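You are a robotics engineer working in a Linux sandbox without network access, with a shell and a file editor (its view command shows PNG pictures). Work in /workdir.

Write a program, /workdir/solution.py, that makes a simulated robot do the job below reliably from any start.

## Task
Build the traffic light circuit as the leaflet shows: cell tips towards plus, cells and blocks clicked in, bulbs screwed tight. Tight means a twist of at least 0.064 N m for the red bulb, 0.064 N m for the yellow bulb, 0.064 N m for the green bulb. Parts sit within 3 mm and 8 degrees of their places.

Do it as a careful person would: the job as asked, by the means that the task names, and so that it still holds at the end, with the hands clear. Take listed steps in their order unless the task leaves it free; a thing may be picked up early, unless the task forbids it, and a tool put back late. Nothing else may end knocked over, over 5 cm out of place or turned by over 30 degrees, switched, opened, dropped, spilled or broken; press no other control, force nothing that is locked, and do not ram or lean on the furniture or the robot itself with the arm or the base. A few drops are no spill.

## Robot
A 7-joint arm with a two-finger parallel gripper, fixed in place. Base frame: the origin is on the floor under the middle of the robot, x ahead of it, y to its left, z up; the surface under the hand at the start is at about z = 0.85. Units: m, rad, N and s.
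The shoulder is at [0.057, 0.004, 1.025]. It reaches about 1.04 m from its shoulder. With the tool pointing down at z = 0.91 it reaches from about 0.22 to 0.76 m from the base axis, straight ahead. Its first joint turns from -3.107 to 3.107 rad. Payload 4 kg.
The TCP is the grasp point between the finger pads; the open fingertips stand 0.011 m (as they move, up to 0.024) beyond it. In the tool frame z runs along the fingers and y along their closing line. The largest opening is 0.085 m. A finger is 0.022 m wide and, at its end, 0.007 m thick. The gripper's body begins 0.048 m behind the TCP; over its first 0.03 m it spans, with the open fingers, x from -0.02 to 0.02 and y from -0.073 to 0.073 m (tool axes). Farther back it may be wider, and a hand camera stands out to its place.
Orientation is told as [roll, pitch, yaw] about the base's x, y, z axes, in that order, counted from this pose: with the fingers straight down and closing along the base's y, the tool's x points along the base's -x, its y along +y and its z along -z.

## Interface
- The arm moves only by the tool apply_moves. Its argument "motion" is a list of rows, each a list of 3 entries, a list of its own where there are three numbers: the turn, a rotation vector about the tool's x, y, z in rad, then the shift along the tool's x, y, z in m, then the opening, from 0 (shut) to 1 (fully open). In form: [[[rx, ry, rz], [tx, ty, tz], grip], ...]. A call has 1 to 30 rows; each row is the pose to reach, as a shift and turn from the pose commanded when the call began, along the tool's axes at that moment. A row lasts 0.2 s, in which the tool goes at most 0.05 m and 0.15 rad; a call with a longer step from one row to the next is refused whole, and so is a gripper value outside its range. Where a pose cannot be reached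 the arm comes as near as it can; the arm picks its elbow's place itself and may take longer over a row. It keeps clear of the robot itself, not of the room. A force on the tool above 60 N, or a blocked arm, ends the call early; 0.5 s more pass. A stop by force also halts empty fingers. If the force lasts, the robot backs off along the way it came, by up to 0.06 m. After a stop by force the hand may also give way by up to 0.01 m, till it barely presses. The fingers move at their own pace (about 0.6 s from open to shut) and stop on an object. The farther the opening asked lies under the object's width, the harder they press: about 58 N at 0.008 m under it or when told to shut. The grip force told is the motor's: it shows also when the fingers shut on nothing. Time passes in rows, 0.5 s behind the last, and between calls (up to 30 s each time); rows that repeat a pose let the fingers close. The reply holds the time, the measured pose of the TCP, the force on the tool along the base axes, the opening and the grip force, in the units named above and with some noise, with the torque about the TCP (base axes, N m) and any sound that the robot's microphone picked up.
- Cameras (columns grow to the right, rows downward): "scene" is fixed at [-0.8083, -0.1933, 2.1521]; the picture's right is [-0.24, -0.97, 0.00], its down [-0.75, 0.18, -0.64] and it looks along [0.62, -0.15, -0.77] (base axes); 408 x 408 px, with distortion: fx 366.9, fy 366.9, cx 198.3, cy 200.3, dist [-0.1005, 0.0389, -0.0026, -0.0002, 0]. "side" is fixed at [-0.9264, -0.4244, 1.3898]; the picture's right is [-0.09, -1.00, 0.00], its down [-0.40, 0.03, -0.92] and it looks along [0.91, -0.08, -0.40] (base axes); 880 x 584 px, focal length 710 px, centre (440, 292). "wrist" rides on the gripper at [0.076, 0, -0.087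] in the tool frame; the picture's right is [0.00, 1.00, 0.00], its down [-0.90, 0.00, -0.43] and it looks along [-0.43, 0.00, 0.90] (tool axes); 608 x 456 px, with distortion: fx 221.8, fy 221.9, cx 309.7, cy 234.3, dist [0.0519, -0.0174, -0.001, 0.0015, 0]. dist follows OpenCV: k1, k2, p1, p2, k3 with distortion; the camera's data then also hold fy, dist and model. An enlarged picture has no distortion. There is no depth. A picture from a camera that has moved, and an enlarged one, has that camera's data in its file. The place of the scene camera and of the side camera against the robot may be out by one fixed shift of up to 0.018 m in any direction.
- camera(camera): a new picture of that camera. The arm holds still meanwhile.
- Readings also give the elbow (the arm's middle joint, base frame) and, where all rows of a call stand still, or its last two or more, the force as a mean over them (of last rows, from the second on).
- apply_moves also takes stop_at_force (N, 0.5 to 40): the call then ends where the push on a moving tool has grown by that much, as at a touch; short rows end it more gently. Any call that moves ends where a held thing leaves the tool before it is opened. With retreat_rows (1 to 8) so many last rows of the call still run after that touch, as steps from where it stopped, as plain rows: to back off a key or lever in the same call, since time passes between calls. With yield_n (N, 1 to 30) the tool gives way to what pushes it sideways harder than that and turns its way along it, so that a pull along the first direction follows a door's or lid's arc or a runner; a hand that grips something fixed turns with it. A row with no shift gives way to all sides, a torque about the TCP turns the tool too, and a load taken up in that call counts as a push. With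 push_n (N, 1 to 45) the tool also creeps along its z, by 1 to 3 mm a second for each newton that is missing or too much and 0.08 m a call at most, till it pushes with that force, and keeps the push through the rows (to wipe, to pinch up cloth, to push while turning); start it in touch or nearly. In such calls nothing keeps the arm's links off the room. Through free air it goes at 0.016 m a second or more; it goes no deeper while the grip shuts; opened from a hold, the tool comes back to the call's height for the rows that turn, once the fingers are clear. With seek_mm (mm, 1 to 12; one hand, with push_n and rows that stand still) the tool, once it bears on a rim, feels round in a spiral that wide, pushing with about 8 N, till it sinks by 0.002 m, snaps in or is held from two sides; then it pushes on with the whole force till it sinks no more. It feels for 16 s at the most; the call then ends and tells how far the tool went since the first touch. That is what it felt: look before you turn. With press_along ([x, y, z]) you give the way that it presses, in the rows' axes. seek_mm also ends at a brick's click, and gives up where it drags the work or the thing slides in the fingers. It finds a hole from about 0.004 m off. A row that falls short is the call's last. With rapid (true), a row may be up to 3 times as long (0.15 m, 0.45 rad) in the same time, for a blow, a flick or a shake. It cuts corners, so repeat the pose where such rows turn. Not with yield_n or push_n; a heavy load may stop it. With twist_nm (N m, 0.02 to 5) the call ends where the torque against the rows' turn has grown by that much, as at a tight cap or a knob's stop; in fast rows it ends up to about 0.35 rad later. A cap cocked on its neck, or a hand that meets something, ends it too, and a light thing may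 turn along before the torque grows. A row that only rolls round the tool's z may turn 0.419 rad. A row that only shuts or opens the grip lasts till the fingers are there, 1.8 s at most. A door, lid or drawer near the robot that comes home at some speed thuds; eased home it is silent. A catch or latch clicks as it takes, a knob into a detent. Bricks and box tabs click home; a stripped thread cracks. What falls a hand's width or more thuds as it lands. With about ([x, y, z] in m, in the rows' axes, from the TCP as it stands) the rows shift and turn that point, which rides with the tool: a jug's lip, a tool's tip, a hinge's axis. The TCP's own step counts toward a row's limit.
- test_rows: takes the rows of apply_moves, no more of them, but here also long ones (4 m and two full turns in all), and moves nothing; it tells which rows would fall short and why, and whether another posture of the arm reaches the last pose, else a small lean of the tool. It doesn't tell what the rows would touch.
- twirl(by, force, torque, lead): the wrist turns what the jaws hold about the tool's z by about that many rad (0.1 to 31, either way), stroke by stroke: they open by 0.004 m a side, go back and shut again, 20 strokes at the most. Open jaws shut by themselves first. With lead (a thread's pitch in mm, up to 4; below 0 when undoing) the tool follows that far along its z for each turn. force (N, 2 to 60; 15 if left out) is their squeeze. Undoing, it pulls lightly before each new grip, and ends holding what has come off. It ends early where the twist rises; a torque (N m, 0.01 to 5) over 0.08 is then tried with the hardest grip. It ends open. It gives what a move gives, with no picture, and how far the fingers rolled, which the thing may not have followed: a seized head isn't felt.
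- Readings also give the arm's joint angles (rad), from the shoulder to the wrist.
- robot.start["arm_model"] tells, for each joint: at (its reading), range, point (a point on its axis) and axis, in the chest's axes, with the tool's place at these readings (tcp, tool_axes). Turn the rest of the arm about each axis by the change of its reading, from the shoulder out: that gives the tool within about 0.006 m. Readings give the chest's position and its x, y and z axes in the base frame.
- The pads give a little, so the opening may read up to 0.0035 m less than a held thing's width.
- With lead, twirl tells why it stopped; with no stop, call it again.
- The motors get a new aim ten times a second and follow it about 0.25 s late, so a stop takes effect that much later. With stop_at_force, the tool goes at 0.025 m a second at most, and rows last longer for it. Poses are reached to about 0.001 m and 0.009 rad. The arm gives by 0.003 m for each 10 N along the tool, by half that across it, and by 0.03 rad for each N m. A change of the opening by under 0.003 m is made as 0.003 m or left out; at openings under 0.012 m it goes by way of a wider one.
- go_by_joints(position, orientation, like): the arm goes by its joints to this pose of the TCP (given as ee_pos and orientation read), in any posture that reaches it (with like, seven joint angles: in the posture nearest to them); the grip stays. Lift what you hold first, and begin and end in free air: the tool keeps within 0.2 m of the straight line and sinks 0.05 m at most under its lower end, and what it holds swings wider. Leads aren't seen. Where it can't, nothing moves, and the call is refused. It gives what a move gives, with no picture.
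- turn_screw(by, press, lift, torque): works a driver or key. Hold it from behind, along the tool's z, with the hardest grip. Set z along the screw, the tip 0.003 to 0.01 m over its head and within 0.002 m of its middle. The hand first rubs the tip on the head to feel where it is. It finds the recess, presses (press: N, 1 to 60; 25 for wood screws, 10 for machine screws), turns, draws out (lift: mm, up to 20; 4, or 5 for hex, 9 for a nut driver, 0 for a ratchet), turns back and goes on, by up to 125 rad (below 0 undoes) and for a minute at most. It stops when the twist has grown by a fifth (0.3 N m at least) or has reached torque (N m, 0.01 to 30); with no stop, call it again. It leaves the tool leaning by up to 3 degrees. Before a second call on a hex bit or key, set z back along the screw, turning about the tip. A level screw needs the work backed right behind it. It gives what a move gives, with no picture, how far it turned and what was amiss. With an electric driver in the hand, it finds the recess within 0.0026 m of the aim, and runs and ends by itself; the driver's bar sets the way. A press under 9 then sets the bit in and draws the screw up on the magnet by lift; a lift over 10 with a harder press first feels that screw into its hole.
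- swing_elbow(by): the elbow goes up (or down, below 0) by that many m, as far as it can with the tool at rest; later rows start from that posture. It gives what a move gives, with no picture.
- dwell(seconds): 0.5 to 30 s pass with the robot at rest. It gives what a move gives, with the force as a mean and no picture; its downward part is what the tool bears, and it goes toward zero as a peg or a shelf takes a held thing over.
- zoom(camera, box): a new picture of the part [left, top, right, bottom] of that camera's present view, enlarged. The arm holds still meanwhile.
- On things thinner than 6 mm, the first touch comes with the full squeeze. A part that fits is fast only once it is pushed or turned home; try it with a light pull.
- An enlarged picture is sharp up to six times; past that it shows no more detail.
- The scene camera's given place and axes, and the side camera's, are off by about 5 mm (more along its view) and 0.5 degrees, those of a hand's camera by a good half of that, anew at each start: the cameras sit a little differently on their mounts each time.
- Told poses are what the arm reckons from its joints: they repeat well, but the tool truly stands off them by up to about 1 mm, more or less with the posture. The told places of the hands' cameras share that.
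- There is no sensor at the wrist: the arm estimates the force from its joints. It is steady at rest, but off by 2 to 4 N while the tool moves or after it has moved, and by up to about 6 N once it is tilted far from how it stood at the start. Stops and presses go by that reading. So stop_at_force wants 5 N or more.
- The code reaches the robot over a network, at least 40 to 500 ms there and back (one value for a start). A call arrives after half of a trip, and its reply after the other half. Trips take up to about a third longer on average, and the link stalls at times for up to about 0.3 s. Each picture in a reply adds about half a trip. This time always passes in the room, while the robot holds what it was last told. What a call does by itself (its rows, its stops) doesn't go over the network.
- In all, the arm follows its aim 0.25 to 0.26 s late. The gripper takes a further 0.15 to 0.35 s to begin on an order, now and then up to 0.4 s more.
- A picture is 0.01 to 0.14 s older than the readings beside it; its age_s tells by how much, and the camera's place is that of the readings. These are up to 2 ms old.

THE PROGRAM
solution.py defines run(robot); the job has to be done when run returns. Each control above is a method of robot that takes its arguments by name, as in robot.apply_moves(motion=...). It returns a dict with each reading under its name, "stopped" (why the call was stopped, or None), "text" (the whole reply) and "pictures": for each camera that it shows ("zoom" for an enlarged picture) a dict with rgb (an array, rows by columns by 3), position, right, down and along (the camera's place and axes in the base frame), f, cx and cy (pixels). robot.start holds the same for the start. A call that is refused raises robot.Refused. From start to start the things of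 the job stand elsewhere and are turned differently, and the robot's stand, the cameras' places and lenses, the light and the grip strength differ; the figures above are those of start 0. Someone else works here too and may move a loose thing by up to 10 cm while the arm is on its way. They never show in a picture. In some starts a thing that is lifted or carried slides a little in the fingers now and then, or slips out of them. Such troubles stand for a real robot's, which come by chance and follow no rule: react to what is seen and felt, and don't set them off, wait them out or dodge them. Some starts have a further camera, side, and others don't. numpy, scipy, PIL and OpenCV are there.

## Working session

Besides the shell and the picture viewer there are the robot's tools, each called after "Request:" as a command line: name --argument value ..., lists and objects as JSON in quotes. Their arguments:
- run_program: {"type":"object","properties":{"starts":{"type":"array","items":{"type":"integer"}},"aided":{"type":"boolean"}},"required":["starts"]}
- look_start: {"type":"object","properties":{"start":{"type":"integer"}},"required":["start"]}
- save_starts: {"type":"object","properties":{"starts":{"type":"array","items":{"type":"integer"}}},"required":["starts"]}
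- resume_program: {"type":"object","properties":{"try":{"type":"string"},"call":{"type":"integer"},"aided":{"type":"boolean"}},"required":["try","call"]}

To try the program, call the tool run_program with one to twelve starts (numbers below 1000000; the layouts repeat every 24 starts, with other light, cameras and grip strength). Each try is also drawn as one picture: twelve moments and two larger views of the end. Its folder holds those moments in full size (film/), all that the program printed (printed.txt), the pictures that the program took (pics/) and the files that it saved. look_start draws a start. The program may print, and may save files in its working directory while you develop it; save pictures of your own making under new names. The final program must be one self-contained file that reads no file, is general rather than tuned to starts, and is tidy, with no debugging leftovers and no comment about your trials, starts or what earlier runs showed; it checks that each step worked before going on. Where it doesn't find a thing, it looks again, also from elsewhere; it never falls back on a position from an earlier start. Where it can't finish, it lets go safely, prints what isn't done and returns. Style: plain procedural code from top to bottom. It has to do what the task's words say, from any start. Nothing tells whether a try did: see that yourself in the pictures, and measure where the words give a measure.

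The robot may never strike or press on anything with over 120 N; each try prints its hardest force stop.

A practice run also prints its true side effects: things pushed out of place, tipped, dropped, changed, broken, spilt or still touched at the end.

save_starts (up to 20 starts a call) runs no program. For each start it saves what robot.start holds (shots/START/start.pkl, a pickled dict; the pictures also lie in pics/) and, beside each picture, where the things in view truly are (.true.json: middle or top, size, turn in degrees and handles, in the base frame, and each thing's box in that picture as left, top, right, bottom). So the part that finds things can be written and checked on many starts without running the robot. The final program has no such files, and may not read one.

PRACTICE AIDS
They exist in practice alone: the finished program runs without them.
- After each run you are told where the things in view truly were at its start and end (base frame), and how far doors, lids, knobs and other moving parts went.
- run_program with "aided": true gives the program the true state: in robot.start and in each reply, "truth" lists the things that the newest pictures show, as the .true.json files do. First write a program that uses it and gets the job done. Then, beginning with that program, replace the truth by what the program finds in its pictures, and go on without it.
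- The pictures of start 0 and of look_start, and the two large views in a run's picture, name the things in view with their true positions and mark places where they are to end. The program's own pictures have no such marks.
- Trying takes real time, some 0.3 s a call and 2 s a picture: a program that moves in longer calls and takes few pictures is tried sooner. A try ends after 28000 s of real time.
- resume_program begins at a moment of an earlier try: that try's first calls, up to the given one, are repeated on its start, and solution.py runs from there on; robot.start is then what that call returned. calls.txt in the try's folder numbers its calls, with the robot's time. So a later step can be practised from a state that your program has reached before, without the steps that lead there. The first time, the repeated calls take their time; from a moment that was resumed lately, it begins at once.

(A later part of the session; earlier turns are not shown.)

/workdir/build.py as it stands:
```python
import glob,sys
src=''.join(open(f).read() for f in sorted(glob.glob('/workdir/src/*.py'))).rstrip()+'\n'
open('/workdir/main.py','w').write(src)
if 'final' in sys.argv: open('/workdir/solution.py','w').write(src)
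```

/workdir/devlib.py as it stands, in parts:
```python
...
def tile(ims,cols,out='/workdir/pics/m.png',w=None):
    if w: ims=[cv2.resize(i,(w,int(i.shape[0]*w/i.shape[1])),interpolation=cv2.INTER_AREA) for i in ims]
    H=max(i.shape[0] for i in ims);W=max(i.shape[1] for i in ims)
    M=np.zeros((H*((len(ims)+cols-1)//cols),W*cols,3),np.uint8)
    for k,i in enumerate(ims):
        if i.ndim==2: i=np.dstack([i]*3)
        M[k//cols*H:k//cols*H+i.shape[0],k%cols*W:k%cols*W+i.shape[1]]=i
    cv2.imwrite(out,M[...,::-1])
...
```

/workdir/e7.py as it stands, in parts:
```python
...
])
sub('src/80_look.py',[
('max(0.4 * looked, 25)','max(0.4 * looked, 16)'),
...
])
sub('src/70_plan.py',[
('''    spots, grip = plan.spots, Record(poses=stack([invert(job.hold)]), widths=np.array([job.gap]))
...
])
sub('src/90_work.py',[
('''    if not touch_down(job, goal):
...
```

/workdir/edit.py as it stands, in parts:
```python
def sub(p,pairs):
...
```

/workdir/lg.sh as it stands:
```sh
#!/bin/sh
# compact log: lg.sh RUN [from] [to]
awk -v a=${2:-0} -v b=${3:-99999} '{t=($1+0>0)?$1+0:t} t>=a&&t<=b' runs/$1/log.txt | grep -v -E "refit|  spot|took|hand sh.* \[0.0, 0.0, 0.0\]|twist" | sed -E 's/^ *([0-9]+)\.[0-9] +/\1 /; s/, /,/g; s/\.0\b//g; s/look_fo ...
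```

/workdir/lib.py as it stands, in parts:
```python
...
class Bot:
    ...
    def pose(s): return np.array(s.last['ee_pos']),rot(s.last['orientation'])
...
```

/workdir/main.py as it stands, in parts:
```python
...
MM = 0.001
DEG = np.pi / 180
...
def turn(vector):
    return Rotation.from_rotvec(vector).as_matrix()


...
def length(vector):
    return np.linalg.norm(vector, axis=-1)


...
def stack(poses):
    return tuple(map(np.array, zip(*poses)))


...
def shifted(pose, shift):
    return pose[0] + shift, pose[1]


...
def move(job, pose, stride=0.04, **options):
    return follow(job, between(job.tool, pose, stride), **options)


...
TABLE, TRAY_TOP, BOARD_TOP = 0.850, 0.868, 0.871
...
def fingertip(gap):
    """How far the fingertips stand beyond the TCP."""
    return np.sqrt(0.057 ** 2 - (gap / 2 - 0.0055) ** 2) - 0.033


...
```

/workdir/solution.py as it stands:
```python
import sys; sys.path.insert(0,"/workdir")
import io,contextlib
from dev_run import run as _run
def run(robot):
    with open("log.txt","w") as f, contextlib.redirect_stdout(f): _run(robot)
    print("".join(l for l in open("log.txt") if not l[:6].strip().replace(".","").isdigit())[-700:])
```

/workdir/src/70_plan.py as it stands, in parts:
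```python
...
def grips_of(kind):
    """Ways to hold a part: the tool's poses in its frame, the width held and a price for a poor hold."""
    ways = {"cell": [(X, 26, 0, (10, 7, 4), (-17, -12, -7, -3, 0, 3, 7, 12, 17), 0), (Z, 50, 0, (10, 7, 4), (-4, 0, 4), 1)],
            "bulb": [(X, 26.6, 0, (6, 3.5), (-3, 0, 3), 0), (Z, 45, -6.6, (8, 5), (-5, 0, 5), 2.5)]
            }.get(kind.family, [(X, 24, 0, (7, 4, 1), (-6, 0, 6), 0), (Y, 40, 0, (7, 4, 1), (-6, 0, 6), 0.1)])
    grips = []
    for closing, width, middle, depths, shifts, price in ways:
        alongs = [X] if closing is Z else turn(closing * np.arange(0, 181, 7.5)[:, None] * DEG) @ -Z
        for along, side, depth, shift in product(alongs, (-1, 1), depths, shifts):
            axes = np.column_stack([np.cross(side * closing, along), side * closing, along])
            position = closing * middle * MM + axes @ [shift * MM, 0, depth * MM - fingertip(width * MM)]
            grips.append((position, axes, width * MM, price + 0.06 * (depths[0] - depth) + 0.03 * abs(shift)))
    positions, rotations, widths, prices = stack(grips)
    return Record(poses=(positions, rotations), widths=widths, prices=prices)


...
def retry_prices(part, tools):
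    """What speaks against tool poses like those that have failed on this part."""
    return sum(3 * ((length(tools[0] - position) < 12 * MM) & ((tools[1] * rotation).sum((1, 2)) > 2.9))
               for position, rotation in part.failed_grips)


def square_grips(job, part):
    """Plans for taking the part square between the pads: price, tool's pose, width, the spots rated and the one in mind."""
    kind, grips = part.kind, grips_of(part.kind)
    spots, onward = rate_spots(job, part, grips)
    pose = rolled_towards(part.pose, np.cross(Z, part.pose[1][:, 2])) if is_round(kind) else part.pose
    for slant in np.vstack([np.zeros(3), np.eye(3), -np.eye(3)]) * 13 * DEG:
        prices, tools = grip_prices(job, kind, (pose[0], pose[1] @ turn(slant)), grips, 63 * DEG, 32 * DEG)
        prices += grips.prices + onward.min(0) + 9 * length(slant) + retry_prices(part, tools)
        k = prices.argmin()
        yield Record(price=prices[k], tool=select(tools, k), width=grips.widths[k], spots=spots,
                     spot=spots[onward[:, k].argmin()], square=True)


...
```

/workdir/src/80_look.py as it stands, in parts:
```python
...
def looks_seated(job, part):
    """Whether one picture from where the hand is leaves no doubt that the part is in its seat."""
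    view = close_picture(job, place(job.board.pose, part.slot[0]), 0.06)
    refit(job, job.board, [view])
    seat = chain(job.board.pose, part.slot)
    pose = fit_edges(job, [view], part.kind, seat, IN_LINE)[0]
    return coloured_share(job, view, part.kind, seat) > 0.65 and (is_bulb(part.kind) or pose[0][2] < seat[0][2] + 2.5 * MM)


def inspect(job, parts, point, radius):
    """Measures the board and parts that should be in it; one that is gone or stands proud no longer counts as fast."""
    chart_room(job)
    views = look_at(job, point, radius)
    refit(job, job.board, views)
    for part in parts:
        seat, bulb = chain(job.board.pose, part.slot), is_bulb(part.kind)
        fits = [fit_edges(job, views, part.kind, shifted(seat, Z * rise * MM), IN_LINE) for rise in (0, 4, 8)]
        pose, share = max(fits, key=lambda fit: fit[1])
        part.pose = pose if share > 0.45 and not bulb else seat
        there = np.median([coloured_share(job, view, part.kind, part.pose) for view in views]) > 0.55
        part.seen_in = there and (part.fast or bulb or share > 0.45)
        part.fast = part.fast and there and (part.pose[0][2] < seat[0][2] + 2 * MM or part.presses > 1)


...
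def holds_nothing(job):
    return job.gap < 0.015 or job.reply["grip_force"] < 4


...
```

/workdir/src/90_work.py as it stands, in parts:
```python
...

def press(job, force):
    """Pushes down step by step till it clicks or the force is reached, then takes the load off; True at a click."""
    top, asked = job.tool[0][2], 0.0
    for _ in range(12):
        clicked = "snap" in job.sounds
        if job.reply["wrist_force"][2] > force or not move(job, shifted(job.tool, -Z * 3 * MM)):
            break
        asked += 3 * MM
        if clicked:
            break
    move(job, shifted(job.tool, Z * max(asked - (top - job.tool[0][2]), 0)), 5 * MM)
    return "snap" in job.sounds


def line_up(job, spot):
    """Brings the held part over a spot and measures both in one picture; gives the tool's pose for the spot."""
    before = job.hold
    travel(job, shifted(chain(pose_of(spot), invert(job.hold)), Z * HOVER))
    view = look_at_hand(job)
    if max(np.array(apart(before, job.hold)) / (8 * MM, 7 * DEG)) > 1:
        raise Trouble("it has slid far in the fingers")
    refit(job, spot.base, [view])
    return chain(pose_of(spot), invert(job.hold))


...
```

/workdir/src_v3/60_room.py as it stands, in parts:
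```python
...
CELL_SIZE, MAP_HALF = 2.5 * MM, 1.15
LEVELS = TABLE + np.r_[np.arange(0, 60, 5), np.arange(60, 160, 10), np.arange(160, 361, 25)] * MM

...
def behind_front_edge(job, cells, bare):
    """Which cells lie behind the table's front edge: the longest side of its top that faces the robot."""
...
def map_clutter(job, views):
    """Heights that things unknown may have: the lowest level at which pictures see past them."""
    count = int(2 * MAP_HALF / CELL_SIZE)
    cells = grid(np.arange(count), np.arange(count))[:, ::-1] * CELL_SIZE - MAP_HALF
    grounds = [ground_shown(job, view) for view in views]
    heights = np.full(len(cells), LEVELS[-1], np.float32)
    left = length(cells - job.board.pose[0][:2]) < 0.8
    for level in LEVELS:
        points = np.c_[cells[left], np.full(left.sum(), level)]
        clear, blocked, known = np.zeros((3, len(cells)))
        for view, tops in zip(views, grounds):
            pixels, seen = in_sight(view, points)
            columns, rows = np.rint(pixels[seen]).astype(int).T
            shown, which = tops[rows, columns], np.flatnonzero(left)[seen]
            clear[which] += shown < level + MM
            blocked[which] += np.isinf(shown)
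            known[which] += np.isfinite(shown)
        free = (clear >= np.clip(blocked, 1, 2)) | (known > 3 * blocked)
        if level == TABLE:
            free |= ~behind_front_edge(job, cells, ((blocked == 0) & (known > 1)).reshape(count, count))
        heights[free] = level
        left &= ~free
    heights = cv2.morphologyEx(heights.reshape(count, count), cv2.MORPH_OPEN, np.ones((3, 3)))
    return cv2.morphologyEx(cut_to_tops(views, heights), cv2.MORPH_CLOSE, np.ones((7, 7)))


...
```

```bash
cd /workdir && ./lg.sh 027_start35 | awk '/seated green holder/{f=1} f' | awk '/missing ..green bulb/{n++} n<2' | head -90
```

```text
540 seated green holder True fast c0.86 dz-0.1 err[-1,-1,0] tt0 d038
550 LF red bulb True sh0.72 v921 tilt96 r0.69 [-0.8,-1.8,-1.7] err[0,-2,0] tt96 d039
550 grip 4.4 w27 +11/10 m4 > lay
563 reached sh0.66 [-1.2,1.2,-1.3] d040
564 hand sh0.56 [0.1,1.6,0] [-0,-0.1,0.1] err[-1,-1,0] tt96 d041
576 touch left 0.1 [-0,-1,1] 
589 LF red bulb True sh0.77 v884 tilt94 r0.62 [3.2,-1.6,0] err[0,-1,0] tt96 d043
589 grip 2.6 w27 -34/0 m5 > stand
608 reached sh0.79 [1.1,1.6,-0.1] d044
621 hand sh0.57 [1.2,0.1,0.4] [-0,-0.1,-0] err[1,-1,0] tt2 d046
626 touch left 0 [0,-3,0] 
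640 LF red bulb True sh0.74 v673 tilt7 r0.64 [-1.9,0.4,0.6] err[0,-1,-1] tt0 d047
640 grip 0 w27 +0/0 m5 > fit
654 reached sh0.74 [0.9,0.9,-0.2] d048
655 hand sh0.47 [0.5,-0,0.8] [-0,-0.1,0] err[-2,-1,-1] tt0 d049
667 touch left 0.7 [-0,-1,1] 
670 seated red bulb True c0.97 dz4.6 err[-1,0,-4] tt0 d051
744 seated red bulb True fast c0.89 dz1.4 err[-1,-1,0] tt0 d052
756 LF yellow bulb True sh0.71 v1226 tilt73 r0.53 [0.5,0.6,1.1] err[0,-1,0] tt73 d053
756 grip 6.1 w27 +26/19 m3 > lay
768 reached sh0.88 [-0.5,0.9,0.6] d054
770 hand sh0.54 [0.3,1.5,0] [0,-0.1,-0] err[0,-2,1] tt73 d055
783 touch left 0.3 [0,-1,2] 
798 LF yellow bulb True sh0.89 v1428 tilt97 r0.62 [0.2,-0.4,-0.7] err[-1,-1,0] tt96 d057
798 grip 2.7 w27 -37/0 m5 > stand
820 reached sh0.75 [0.2,1.4,-0.7] d058
821 hand sh0.31 [1.1,-0.1,0.6] [0,-0.1,0] err[-2,-1,-1] tt96 d059
837 touch left -0.3 [-0,-1,-1] 
850 LF yellow bulb True sh0.80 v997 tilt6 r0.64 [-1.5,-0.1,0.9] err[-1,-1,-1] tt0 d061
850 grip 0 w27 -0/0 m5 > fit
861 reached sh1.00 [-0.3,-0.6,-0.5] d062
862 hand sh0.34 [0.3,0.3,0.4] [-0,-0.1,0] err[-1,0,-1] tt2 d063
868 hand sh0.34 [-0.1,-0.2,6.3] [-0,-0,0] err[1,-2,-9] tt5 d064
873 touch left -6.5 [1,-2,1] 
yellow bulb: it does not go onto its place on the circuit board
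877 hand sh0.42 [-0,-0,-8] [0,-0.1,-0] err[1,-2,0] tt2 d065
882 touch left 2 [0,-1,1] 
885 seated yellow bulb True c0.92 dz7.8 err[1,-1,-5] tt2 d066
966 seated yellow bulb True fast c0.94 dz1.6 err[-1,-2,-1] tt0 d067
977 LF green bulb True sh0.80 v1256 tilt93 r0.50 [-0.6,0,0.2] err[0,-1,0] tt96 d068
977 grip 9.7 w42 +0/0 m5 > OBLIQUE
987 reached sh0.95 [-0.2,-0.4,-0.3] d069
990 HEARD thud,thud
green bulb: the fingers did not close on it
1008 LF green bulb False sh0.08 v-199 tilt178 r0.51 [-35.3,-16.6,24.8] d070
green bulb: it is not where it was looked for
1096 survey [[274.2,-546.6],[684.4,-136.6]] missing []
1138 LF green bulb False sh0.30 v118 tilt20 r0.59 [0.1,0.3,-0.5] d071
1151 LF green bulb False green holder sh0.47 v167 tilt89 r0.59 [-6.4,3.6,6.3] d072
green bulb: it is not where it was looked for
1247 survey [[274.1,-546.7],[684.3,-136.8]] missing []
1287 LF green bulb False green holder sh0.41 v90 tilt92 r0.60 [-0.4,-2,-0.1] d073
1299 LF green bulb False sh0.33 v76 tilt10 r0.59 [-8.6,2.9,14.3] d074
green bulb: it is not where it was looked for
1390 survey [[274.2,-546.7],[684.4,-136.7]] missing []
1433 LF green bulb False green holder sh0.35 v102 tilt86 r0.59 [-0.2,1.2,2] d075
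1445 LF green bulb False sh0.25 v65 tilt16 r0.59 [-10.1,-1.5,14.2] d076
green bulb: it is not where it was looked for
1537 survey [[274.1,-546.6],[684.5,-136.7]] missing []
1580 LF green bulb False sh0.32 v119 tilt32 r0.59 [0.2,0.4,-1] d077
1592 LF green bulb False sh0.25 v66 tilt5 r0.60 [-0.9,-3.6,14.1] d078
green bulb: it is not where it was looked for
1617 SHORT n: row 5 (row 5: the arm would meet the robot's body; short by 0.021 m and 0.087 rad) [-1.1,-0.3,-0.3,1.5,-0.
1692 survey [[274.1,-546.6],[684.5,-136.7]] missing []
1734 LF green bulb False green holder sh0.21 v90 tilt94 r0.59 [-1.1,0.6,3.3] d079
1745 LF green bulb False sh0.38 v67 tilt23 r0.59 [-9.6,3.2,15.8] d080
green bulb: it is not where it was looked for
1837 survey [[274.2,-546.7],[684.4,-136.8]] missing []
1880 LF green bulb False green holder sh0.34 v120 tilt90 r0.59 [-0.1,1.1,5.3] d081
1891 LF green bulb False sh0.32 v61 tilt7 r0.60 [-0.5,-7.7,14.8] d082
green bulb: it is not where it was looked for
1910 SHORT n: row 1 (row 1: the arm would meet the robot's body; short by 0.013 m and 0 rad) [-1.1,-0.3,-0.4,1.5,-0.2,1.
1911 SHORT n: row 2 (row 2: the arm would meet the robot's body; short by 0.028 m and 0 rad) [-1.1,-0.3,-0.4,1.5,-0.2,1.
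1913 SHORT n: row 1 (row 1: the arm would meet the robot's body; short by 0.007 m and 0 rad) [-1.1,-0.3,-0.4,1.5,-0.2,1.
1916 UNWIND from [-1.13,-0.32,-0.35,1.52,-0.17,1.71,0.26] to [-0.47,-0.26,0.02,1.61,0,1.36,0]
1990 survey [[274.1,-546.6],[684.4,-136.7]] missing []
2034 LF green bulb False sh0.28 v110 tilt29 r0.59 [-0.3,0.8,0.5] d083
2046 LF green bulb False sh0.26 v84 tilt13 r0.60 [-0.7,-2.6,11.8] d084
green bulb: it is not where it was looked for
2144 survey [[274,-546.7],[684.3,-136.7]] missing ['green bulb']
2184 LF green bulb False sh0.37 v74 tilt18 r0.59 [-9.4,3.2,14.5] d085
green bulb: it is not where it was looked for
2273 survey [[274.2,-546.6],[684.5,-136.7]] missing []
2316 LF red button True sh0.87 v1452 tilt0 r0.55 [-0,-0.1,0.4] err[-1,-2,1] tt0 d086
2316 grip 0 w24 -0/0 m5 > fit
2328 reached sh1.00 [0.4,0.5,-0.7] d087
2329 hand sh0.81 [-0,0.2,1.2] [0,0.2,-0.1] err[0,-1,-1] tt0 d088
2339 touch left 0.7 [0,-0,2] 
2345 pressed False sank 0 max 24 now 2
2354 pressed True sank 1 max 38 now 2
```

```bash
cd /workdir && ./lg.sh 027_start37 | awk '/seated green bulb True fast/{f=1} f' | head -32; echo; grep -E "yellow (holder|bulb)|twirl|twist" runs/027_start34/log.txt | cut -c1-120 | head -20
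```

```text
1243 seated green bulb True fast c0.86 dz1.3 err[-1,-1,0] tt0 d089
1253 LF red button True sh0.87 v1759 tilt90 r0.62 [0.5,-0.3,0.2] err[0,0,0] tt90 d090
1253 grip 4.4 w40 -0/0 m5 > lay
red button: the fingers met something on the way down
1272 LF red button True sh0.90 v1726 tilt90 r0.62 [0,-0,0.2] err[0,-1,0] tt90 d092
1272 grip 4.6 w40 -15/0 m5 > lay
red button: the fingers met something on the way down
1301 LF red button True sh0.87 v1602 tilt90 r0.62 [-0.1,0.1,0.4] err[0,0,0] tt90 d094
1301 grip 4.7 w40 +23/0 m5 > lay
red button: the fingers met something on the way down
1320 LF red button True sh0.86 v1640 tilt91 r0.62 [-0.1,-0.1,0] err[0,0,0] tt90 d096
1320 grip 4.8 w40 +8/0 m5 > lay
red button: the fingers met something on the way down
1351 LF red button True sh0.89 v1638 tilt90 r0.62 [0.2,0.1,-0.4] err[0,-1,0] tt90 d098
1351 grip 5.8 w40 +45/0 m5 > lay
red button: the fingers met something on the way down
1375 LF red button True sh0.87 v1600 tilt90 r0.62 [-0,-0.1,-0.3] err[0,-1,0] tt90 d100
1375 grip 6.3 w40 -38/1 m5 > lay
1390 reached sh0.64 [-0.7,0.8,-0.1] d101
1392 hand sh0.40 [-0.7,0,-0.3] [0,0.2,-0] err[1,-2,1] tt90 d102
1405 hand sh0.80 [1.7,-0.2,0.8] [0,-0.3,-0] err[1,0,0] tt90 d103
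1409 touch left -0.7 [0,0,1] 
1421 LF red button True sh0.94 v1703 tilt90 r0.53 [1.1,-1.6,1] err[1,0,0] tt90 d104
1421 grip 2.9 w40 -37/0 m5 > stand
red button: it no longer lies as it did
1444 LF red button False sh0.01 v-595 tilt93 r0.50 [-28.9,-11.4,10.7] d106
red button: it is not where it was looked for
1519 survey [[169.7,-509.4],[579.2,-100]] missing []
1559 LF red button True sh0.91 v1769 tilt90 r0.46 [0.4,-0,-0.1] err[0,-1,0] tt90 d107
1559 grip 3 w40 -37/0 m5 > stand
1577 reached sh0.83 [-1,1,-0.6] d108
1578 hand sh0.57 [0.8,-0.7,0.8] [-0,0.1,-0] err[0,0,0] tt90 d109

 393.8 look_for yellow holder True  sh0.93 v1393 tilt0 r0.45 [-0.3, 0.3, -0.3] err[0, 1, 0] tt0 d030
 419.5 seated yellow holder False fast c0.91 dz3.8 err[0, 0, -2] tt0 d034
 427.5 inspect yellow holder in fast [0.0, 0.0, 1.2] 1deg sh0.68 c0.95 d035
 711.5   twirl 12.322 the twist at the wrist rose to the torque asked for 937.6
 717.4   twist 0.21
 732.5 look_for yellow bulb True  sh0.77 v989 tilt5 r0.50 [-0.6, 1.2, 3.3] err[1, 1, -1] tt0 d061
 752.8 seated yellow bulb True  c0.88 dz7.0 err[0, 0, -6] tt1 d065
 822.7   twirl 12.322 the twist at the wrist rose to the torque asked for 937.7
 828.7   twist 0.09
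 834.7   twist 0.21
 835.9 seated yellow bulb True fast c0.92 dz2.9 err[0, 0, -1] tt1 d066
 941.9   twirl 12.322 the twist at the wrist rose to the torque asked for 937.4
 947.9   twist 0.26
1246.1 inspect yellow bulb in fast [0.0, 0.0, 0.0] 0deg sh0.51 c0.99 
```

```bash
cd /workdir && awk '$1+0>392 && $1+0<430' runs/027_start34/log.txt | cut -c1-130; python3 - <<'E'
import cv2,devlib,glob
g=lambda p:cv2.imread(glob.glob('runs/'+p)[0])[...,::-1]
ims=[g('027_start35/d068*jpg')[:,:608],g('027_start35/d069*jpg'),g('027_start35/d071*jpg')[:,:608],g('027_start37/d090*jpg')[:,:608],g('027_start37/d091*jpg'),g('027_start37/map1.jpg')]
devlib.tile(ims,3,w=560)
E
```

```text
 393.8 look_for yellow holder True  sh0.93 v1393 tilt0 r0.45 [-0.3, 0.3, -0.3] err[0, 1, 0] tt0 d030
 393.8   grip 0.0 w24 -0/0 m5 > fit
 402.2   reached sh0.96 [-0.2, -0.8, -0.6]  d031
 403.5   hand sh0.72 [-0.2, 0.3, 0.3] [-0.0, -0.4, 0.0] err[0, 1, 0] tt0 d032
 405.1   took gap 23.9 51N  q3 -0.14
 405.1   spot fit +0/0
 408.3   hand sh0.71 [0.0, 0.0, 0.0] [0.0, 0.0, 0.0] err[1, 1, 0] tt1 d033
 408.3     refit circu 125/128 [0.2, 0.1] -0.03
 411.6   touch left 7.0 [-1.0, -0.0, -2.0]  
 416.8   pressed True sank 5.8 max 23 now -10
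 419.5     refit circu 88/91 [-0.3, -0.2] 0.03
 419.5 seated yellow holder False fast c0.91 dz3.8 err[0, 0, -2] tt0 d034
 427.5     refit circu 896/943 [0.1, 0.0] 0.02
 427.5 inspect yellow holder in fast [0.0, 0.0, 1.2] 1deg sh0.68 c0.95 d035
```

View /workdir/pics/m.png

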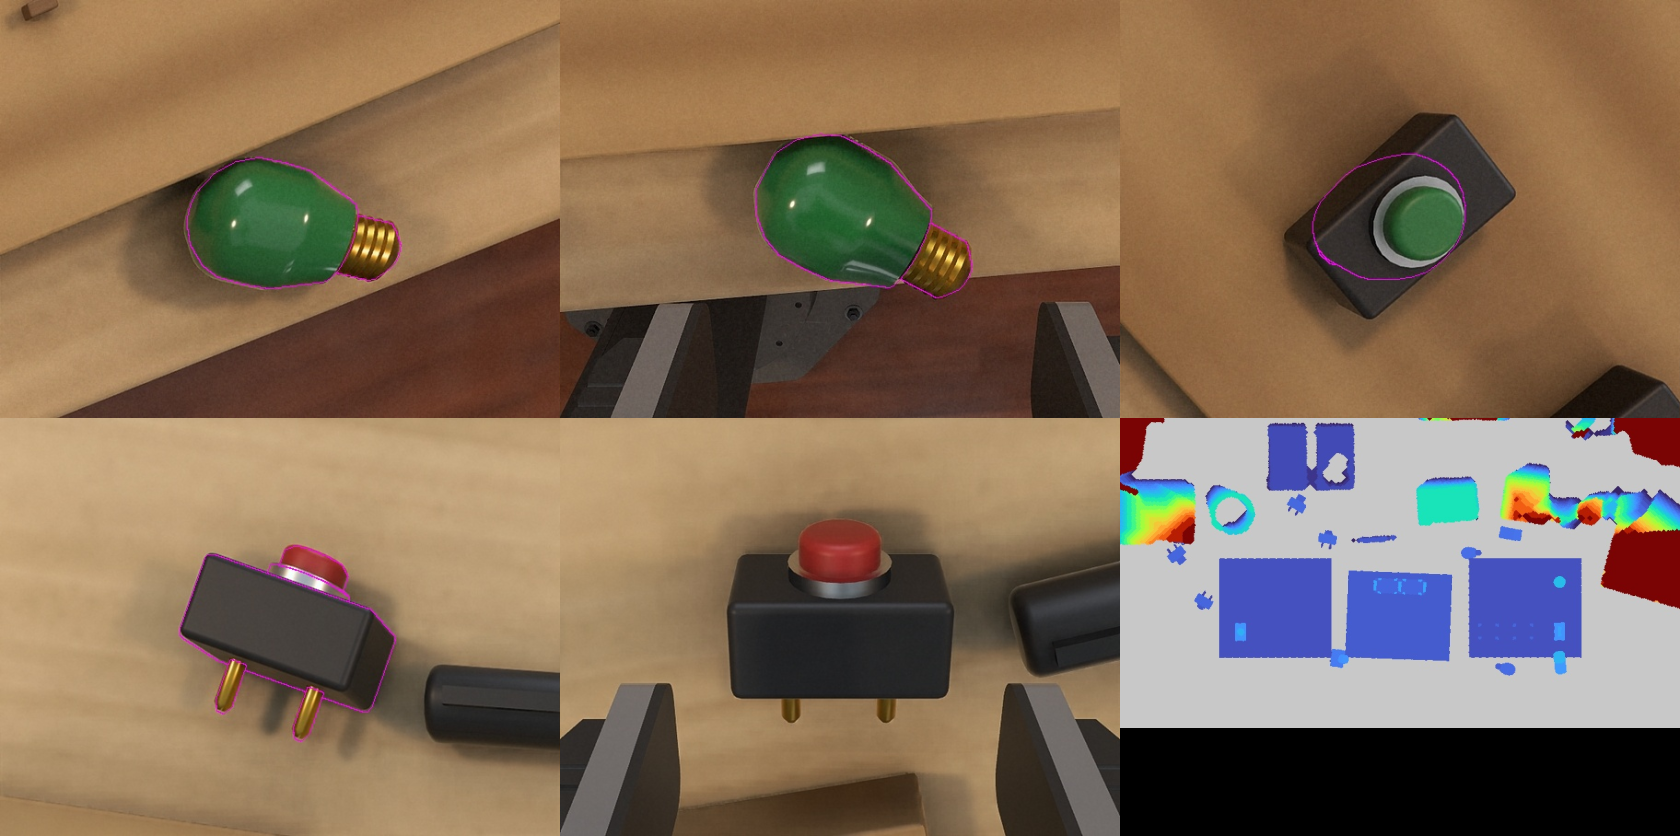

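```bash
cd /workdir && echo now; grep -h "pressed True" runs/02[5-7]*/log.txt | awk '{print $NF}' | sort -n | uniq -c | tr '\n' ' ' | tr -s ' '; echo; echo seated dz; grep -h -E "seated (round|blue|[a-z]+ (holder|button)).*fast" runs/02[5-7]*/log.txt | grep -o "dz[-0-9.]*" | sed 's/dz//' | awk '{printf "%.1f\n", int($1*2+100.5)/2-50}' | sort -n | uniq -c | tr '\n' ' '| tr -s ' '; echo; echo inspect dz;  grep -h -E "inspect (round|blue|[a-z]+ (holder|button)).* in fast" runs/02[5-7]*/log.txt | sed -E 's/.*, ([-0-9.]+)\].*/\1/' | awk '{printf "%.1f\n", int($1*2+100.5)/2-50}' | sort -n | uniq -c | tr '\n' ' '| tr -s ' '; echo; echo bulb grips; grep -h -E "took gap (2[5-9]|4[1-6])" runs/02[5-7]*/log.txt | awk '{print $4":"$5}' | sort | uniq -c | awk '{printf "%s ",$2}' | cut -c1-900
```

```text
now
 1 -10 1 -8 1 -6 1 -5 4 -4 4 -3 8 -2 12 -1 8 -0 16 0 19 1 17 2 18 3 16 4 8 5 1 6 
seated dz
 1 -2.5 6 -2.0 6 -1.5 25 -1.0 38 -0.5 27 0.0 16 0.5 9 1.0 5 1.5 1 4.0 
inspect dz
 1 -1.5 9 -1.0 39 -0.5 37 0.0 16 0.5 5 1.0 
bulb grips
25.1:42N 25.1:43N 25.1:44N 25.1:54N 25.2:46N 25.2:51N 25.2:52N 25.2:55N 25.2:56N 25.2:59N 25.2:60N 25.2:63N 25.2:64N 25.3:62N 25.5:55N 25.5:64N 25.6:47N 25.6:63N 25.7:42N 25.7:43N 25.7:52N 25.7:54N 25.7:64N 25.9:45N 25.9:61N 26.0:42N 26.0:43N 26.2:16N 26.2:22N 26.2:23N 26.3:16N 26.3:19N 26.4:16N 26.4:17N 26.4:18N 26.4:19N 26.4:21N 26.4:24N 26.5:19N 26.7:16N 26.7:17N 26.7:18N 26.7:21N 26.7:24N 26.8:17N 26.8:18N 26.8:19N 26.8:20N 26.9:17N 26.9:18N 26.9:19N 26.9:20N 26.9:21N 26.9:22N 26.9:23N 26.9:26N 28.1:18N 28.1:33N 42.3:52N 43.1:55N 44.0:16N 44.9:20N 45.1:21N 45.2:17N 45.3:16N 
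```

```bash
cd /workdir && cat > e8.py <<'E'
from edit import sub
sub('src/70_plan.py',[
(('''    ways = {"cell"''','''    positions, rotations, widths, prices = stack(grips)'''),
'''    any_way = np.arange(0, 181, 7.5)
    ways = {"cell": [(X, 26, 0, any_way, (10, 7, 4), (-17, -12, -7, -3, 0, 3, 7, 12, 17), 0),
                     (Z, 50, 0, [90], (10, 7, 4), (-4, 0, 4), 1)],
            "bulb": [(X, 26.6, 0, any_way, (6, 3.5), (-3, 0, 3), 0),
                     (X, 12.6, -29, [90, 105], (7, 4.5), [0], 2),
                     (Z, 45, -6.6, [90], (8, 5), (-5, 0, 5), 3)]
            }.get(kind.family, [(X, 24, 0, any_way, (7, 4, 1), (-6, 0, 6), 0), (Y, 40, 0, any_way, (7, 4, 1), (-6, 0, 6), 0.1)])
    grips = []
    for closing, width, height, angles, depths, shifts, price in ways:
        for angle, side, depth, shift in product(angles, (-1, 1), depths, shifts):
            along = turn((Y if closing is Z else closing) * angle * DEG) @ -Z
            axes = np.column_stack([np.cross(side * closing, along), side * closing, along])
            position = Z * height * MM + axes @ [shift * MM, 0, depth * MM - fingertip(width * MM)]
            grips.append((position, axes, width * MM, price + 0.06 * (depths[0] - depth) + 0.03 * abs(shift)))
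'''),
(('''    return sum(3 * (''','''def square_grips'''),
'''    return sum(1.5 * (length(tools[0] - position) < 20 * MM) * (np.abs((tools[1] * rotation).sum(1)) > 0.96)[:, 1:].sum(1)
               for position, rotation in part.failed_grips)


'''),
])
sub('src/60_room.py',[
('np.r_[np.arange(0, 60, 5),','np.r_[0, np.arange(10, 60, 5),'),
('''    """Heights that things unknown may have: the lowest level at which pictures see past them."""''',
'''    """Heights that things unknown may have: the lowest level above the table at which pictures see past them."""'''),
(('''    heights = np.full(len(cells), LEVELS[-1]''','''        points = np.c_'''),
'''    left = length(cells - job.board.pose[0][:2]) < 0.8
    heights = np.where(left, TABLE, LEVELS[-1]).astype(np.float32)
    for level, above in zip(LEVELS, LEVELS[1:]):
'''),
('''        if level == TABLE:
            free |= ~behind_front_edge(job, cells, ((blocked == 0) & (known > 1)).reshape(count, count))
        heights[free] = level
        left &= ~free
''','''        if level == TABLE:
            left &= behind_front_edge(job, cells, ((blocked == 0) & (known > 1)).reshape(count, count))
        else:
            left &= ~free
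        heights[left & ~free] = above
'''),
])
sub('src/80_look.py',[
('job.gap < 0.015','job.gap < 8 * MM'),
('pose[0][2] < seat[0][2] + 2.5 * MM','pose[0][2] < seat[0][2] + 1.3 * MM'),
('part.pose[0][2] < seat[0][2] + 2 * MM or','part.pose[0][2] < seat[0][2] + MM or'),
])
sub('src/90_work.py',[
(('''def press(job''','''def line_up'''),'''def press(job, force):
    """Pushes down step by step till it clicks or the force is reached, then takes most of the load off; True at a click."""
    for _ in range(12):
        clicked = "snap" in job.sounds
        if job.reply["wrist_force"][2] > force or not move(job, shifted(job.tool, -Z * 3 * MM)) or clicked:
            break
    for _ in range(4):
        if job.reply["wrist_force"][2] > 10:
            move(job, shifted(job.tool, Z * (job.reply["wrist_force"][2] - 5) * 0.3 * MM), 5 * MM)
    return "snap" in job.sounds


'''),
])
E
python3 e8.py && ./mkdev.sh && rm -f /tmp/room_* && time python3 t_room2.py 027_start35 sv1:d068 sv1:d039 sv1:d053 && python3 t_room2.py 027_start37 sv1:d090 && grep -h -B1 OBLIQUE runs/026_start{16,33}/log.txt | grep look_for | awk '{print $3,$4,$NF}'; cat t_map.py
```

```text
sv1:d068 ('5.8 w13 +3/0 m5', array([-29.,   0.,  17.]), 'spare 0.66')
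sv1:d039 ('4.8 w27 +20/20 m5', array([ 0.,  0., 20.]), 'spare 0.48')
sv1:d053 ('6.1 w27 +26/19 m3', array([-3.,  0., 20.]), 'spare 0.77')
sv1:d090 ('6.9 w40 -0/0 m4', array([-6.,  0., 15.]), 'spare 0.63')
round cell d001
yellow bulb d053
green bulb d064
import sys,time,numpy as np,main as m,devlib,t_sv,tr,cv2
ims=[]
for d in sys.argv[1:]:
    job,sharp,wide=t_sv.svjob(d); s=int(d.split('start')[1].split('/')[0])%24
    job.board.boxes=[((*-m.BOARD_HALF,-.02),(*m.BOARD_HALF,0)),*np.array(m.CRADLE)*m.MM]
    m.find_parts(job,sharp); job.surveyed=m.known_shapes(job); t=time.time(); job.clutter=None; job.far_views=wide; m.chart_room(job); print(time.time()-t)
    im=devlib.show_heights(job,job.room[1],top=.1,half=(0.65,0.36),step=.001); ims.append(im)
devlib.tile(ims,1)
real	1m31.564s
user	1m32.211s
sys	0m0.687s
```

```bash
cd /workdir; wc -l src/*; ls runs | tail -8
```

```text
  102 src/10_base.py
  142 src/20_arm.py
   88 src/30_pictures.py
   39 src/35_colours.py
  176 src/40_boards.py
   77 src/45_trays.py
  266 src/50_parts.py
  100 src/60_room.py
  113 src/65_space.py
  162 src/70_plan.py
  313 src/80_look.py
  287 src/90_work.py
 1865 total
026_start33
026_start34
027_start34
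027_start35
027_start36
027_start37
027_start38
027_start39
```

```bash
cd /workdir; python3 build.py && time python3 t_map.py runs/027_start37/sv1
```

```text
5.442854166030884
real	0m39.984s
user	0m40.726s
sys	0m0.413s
```

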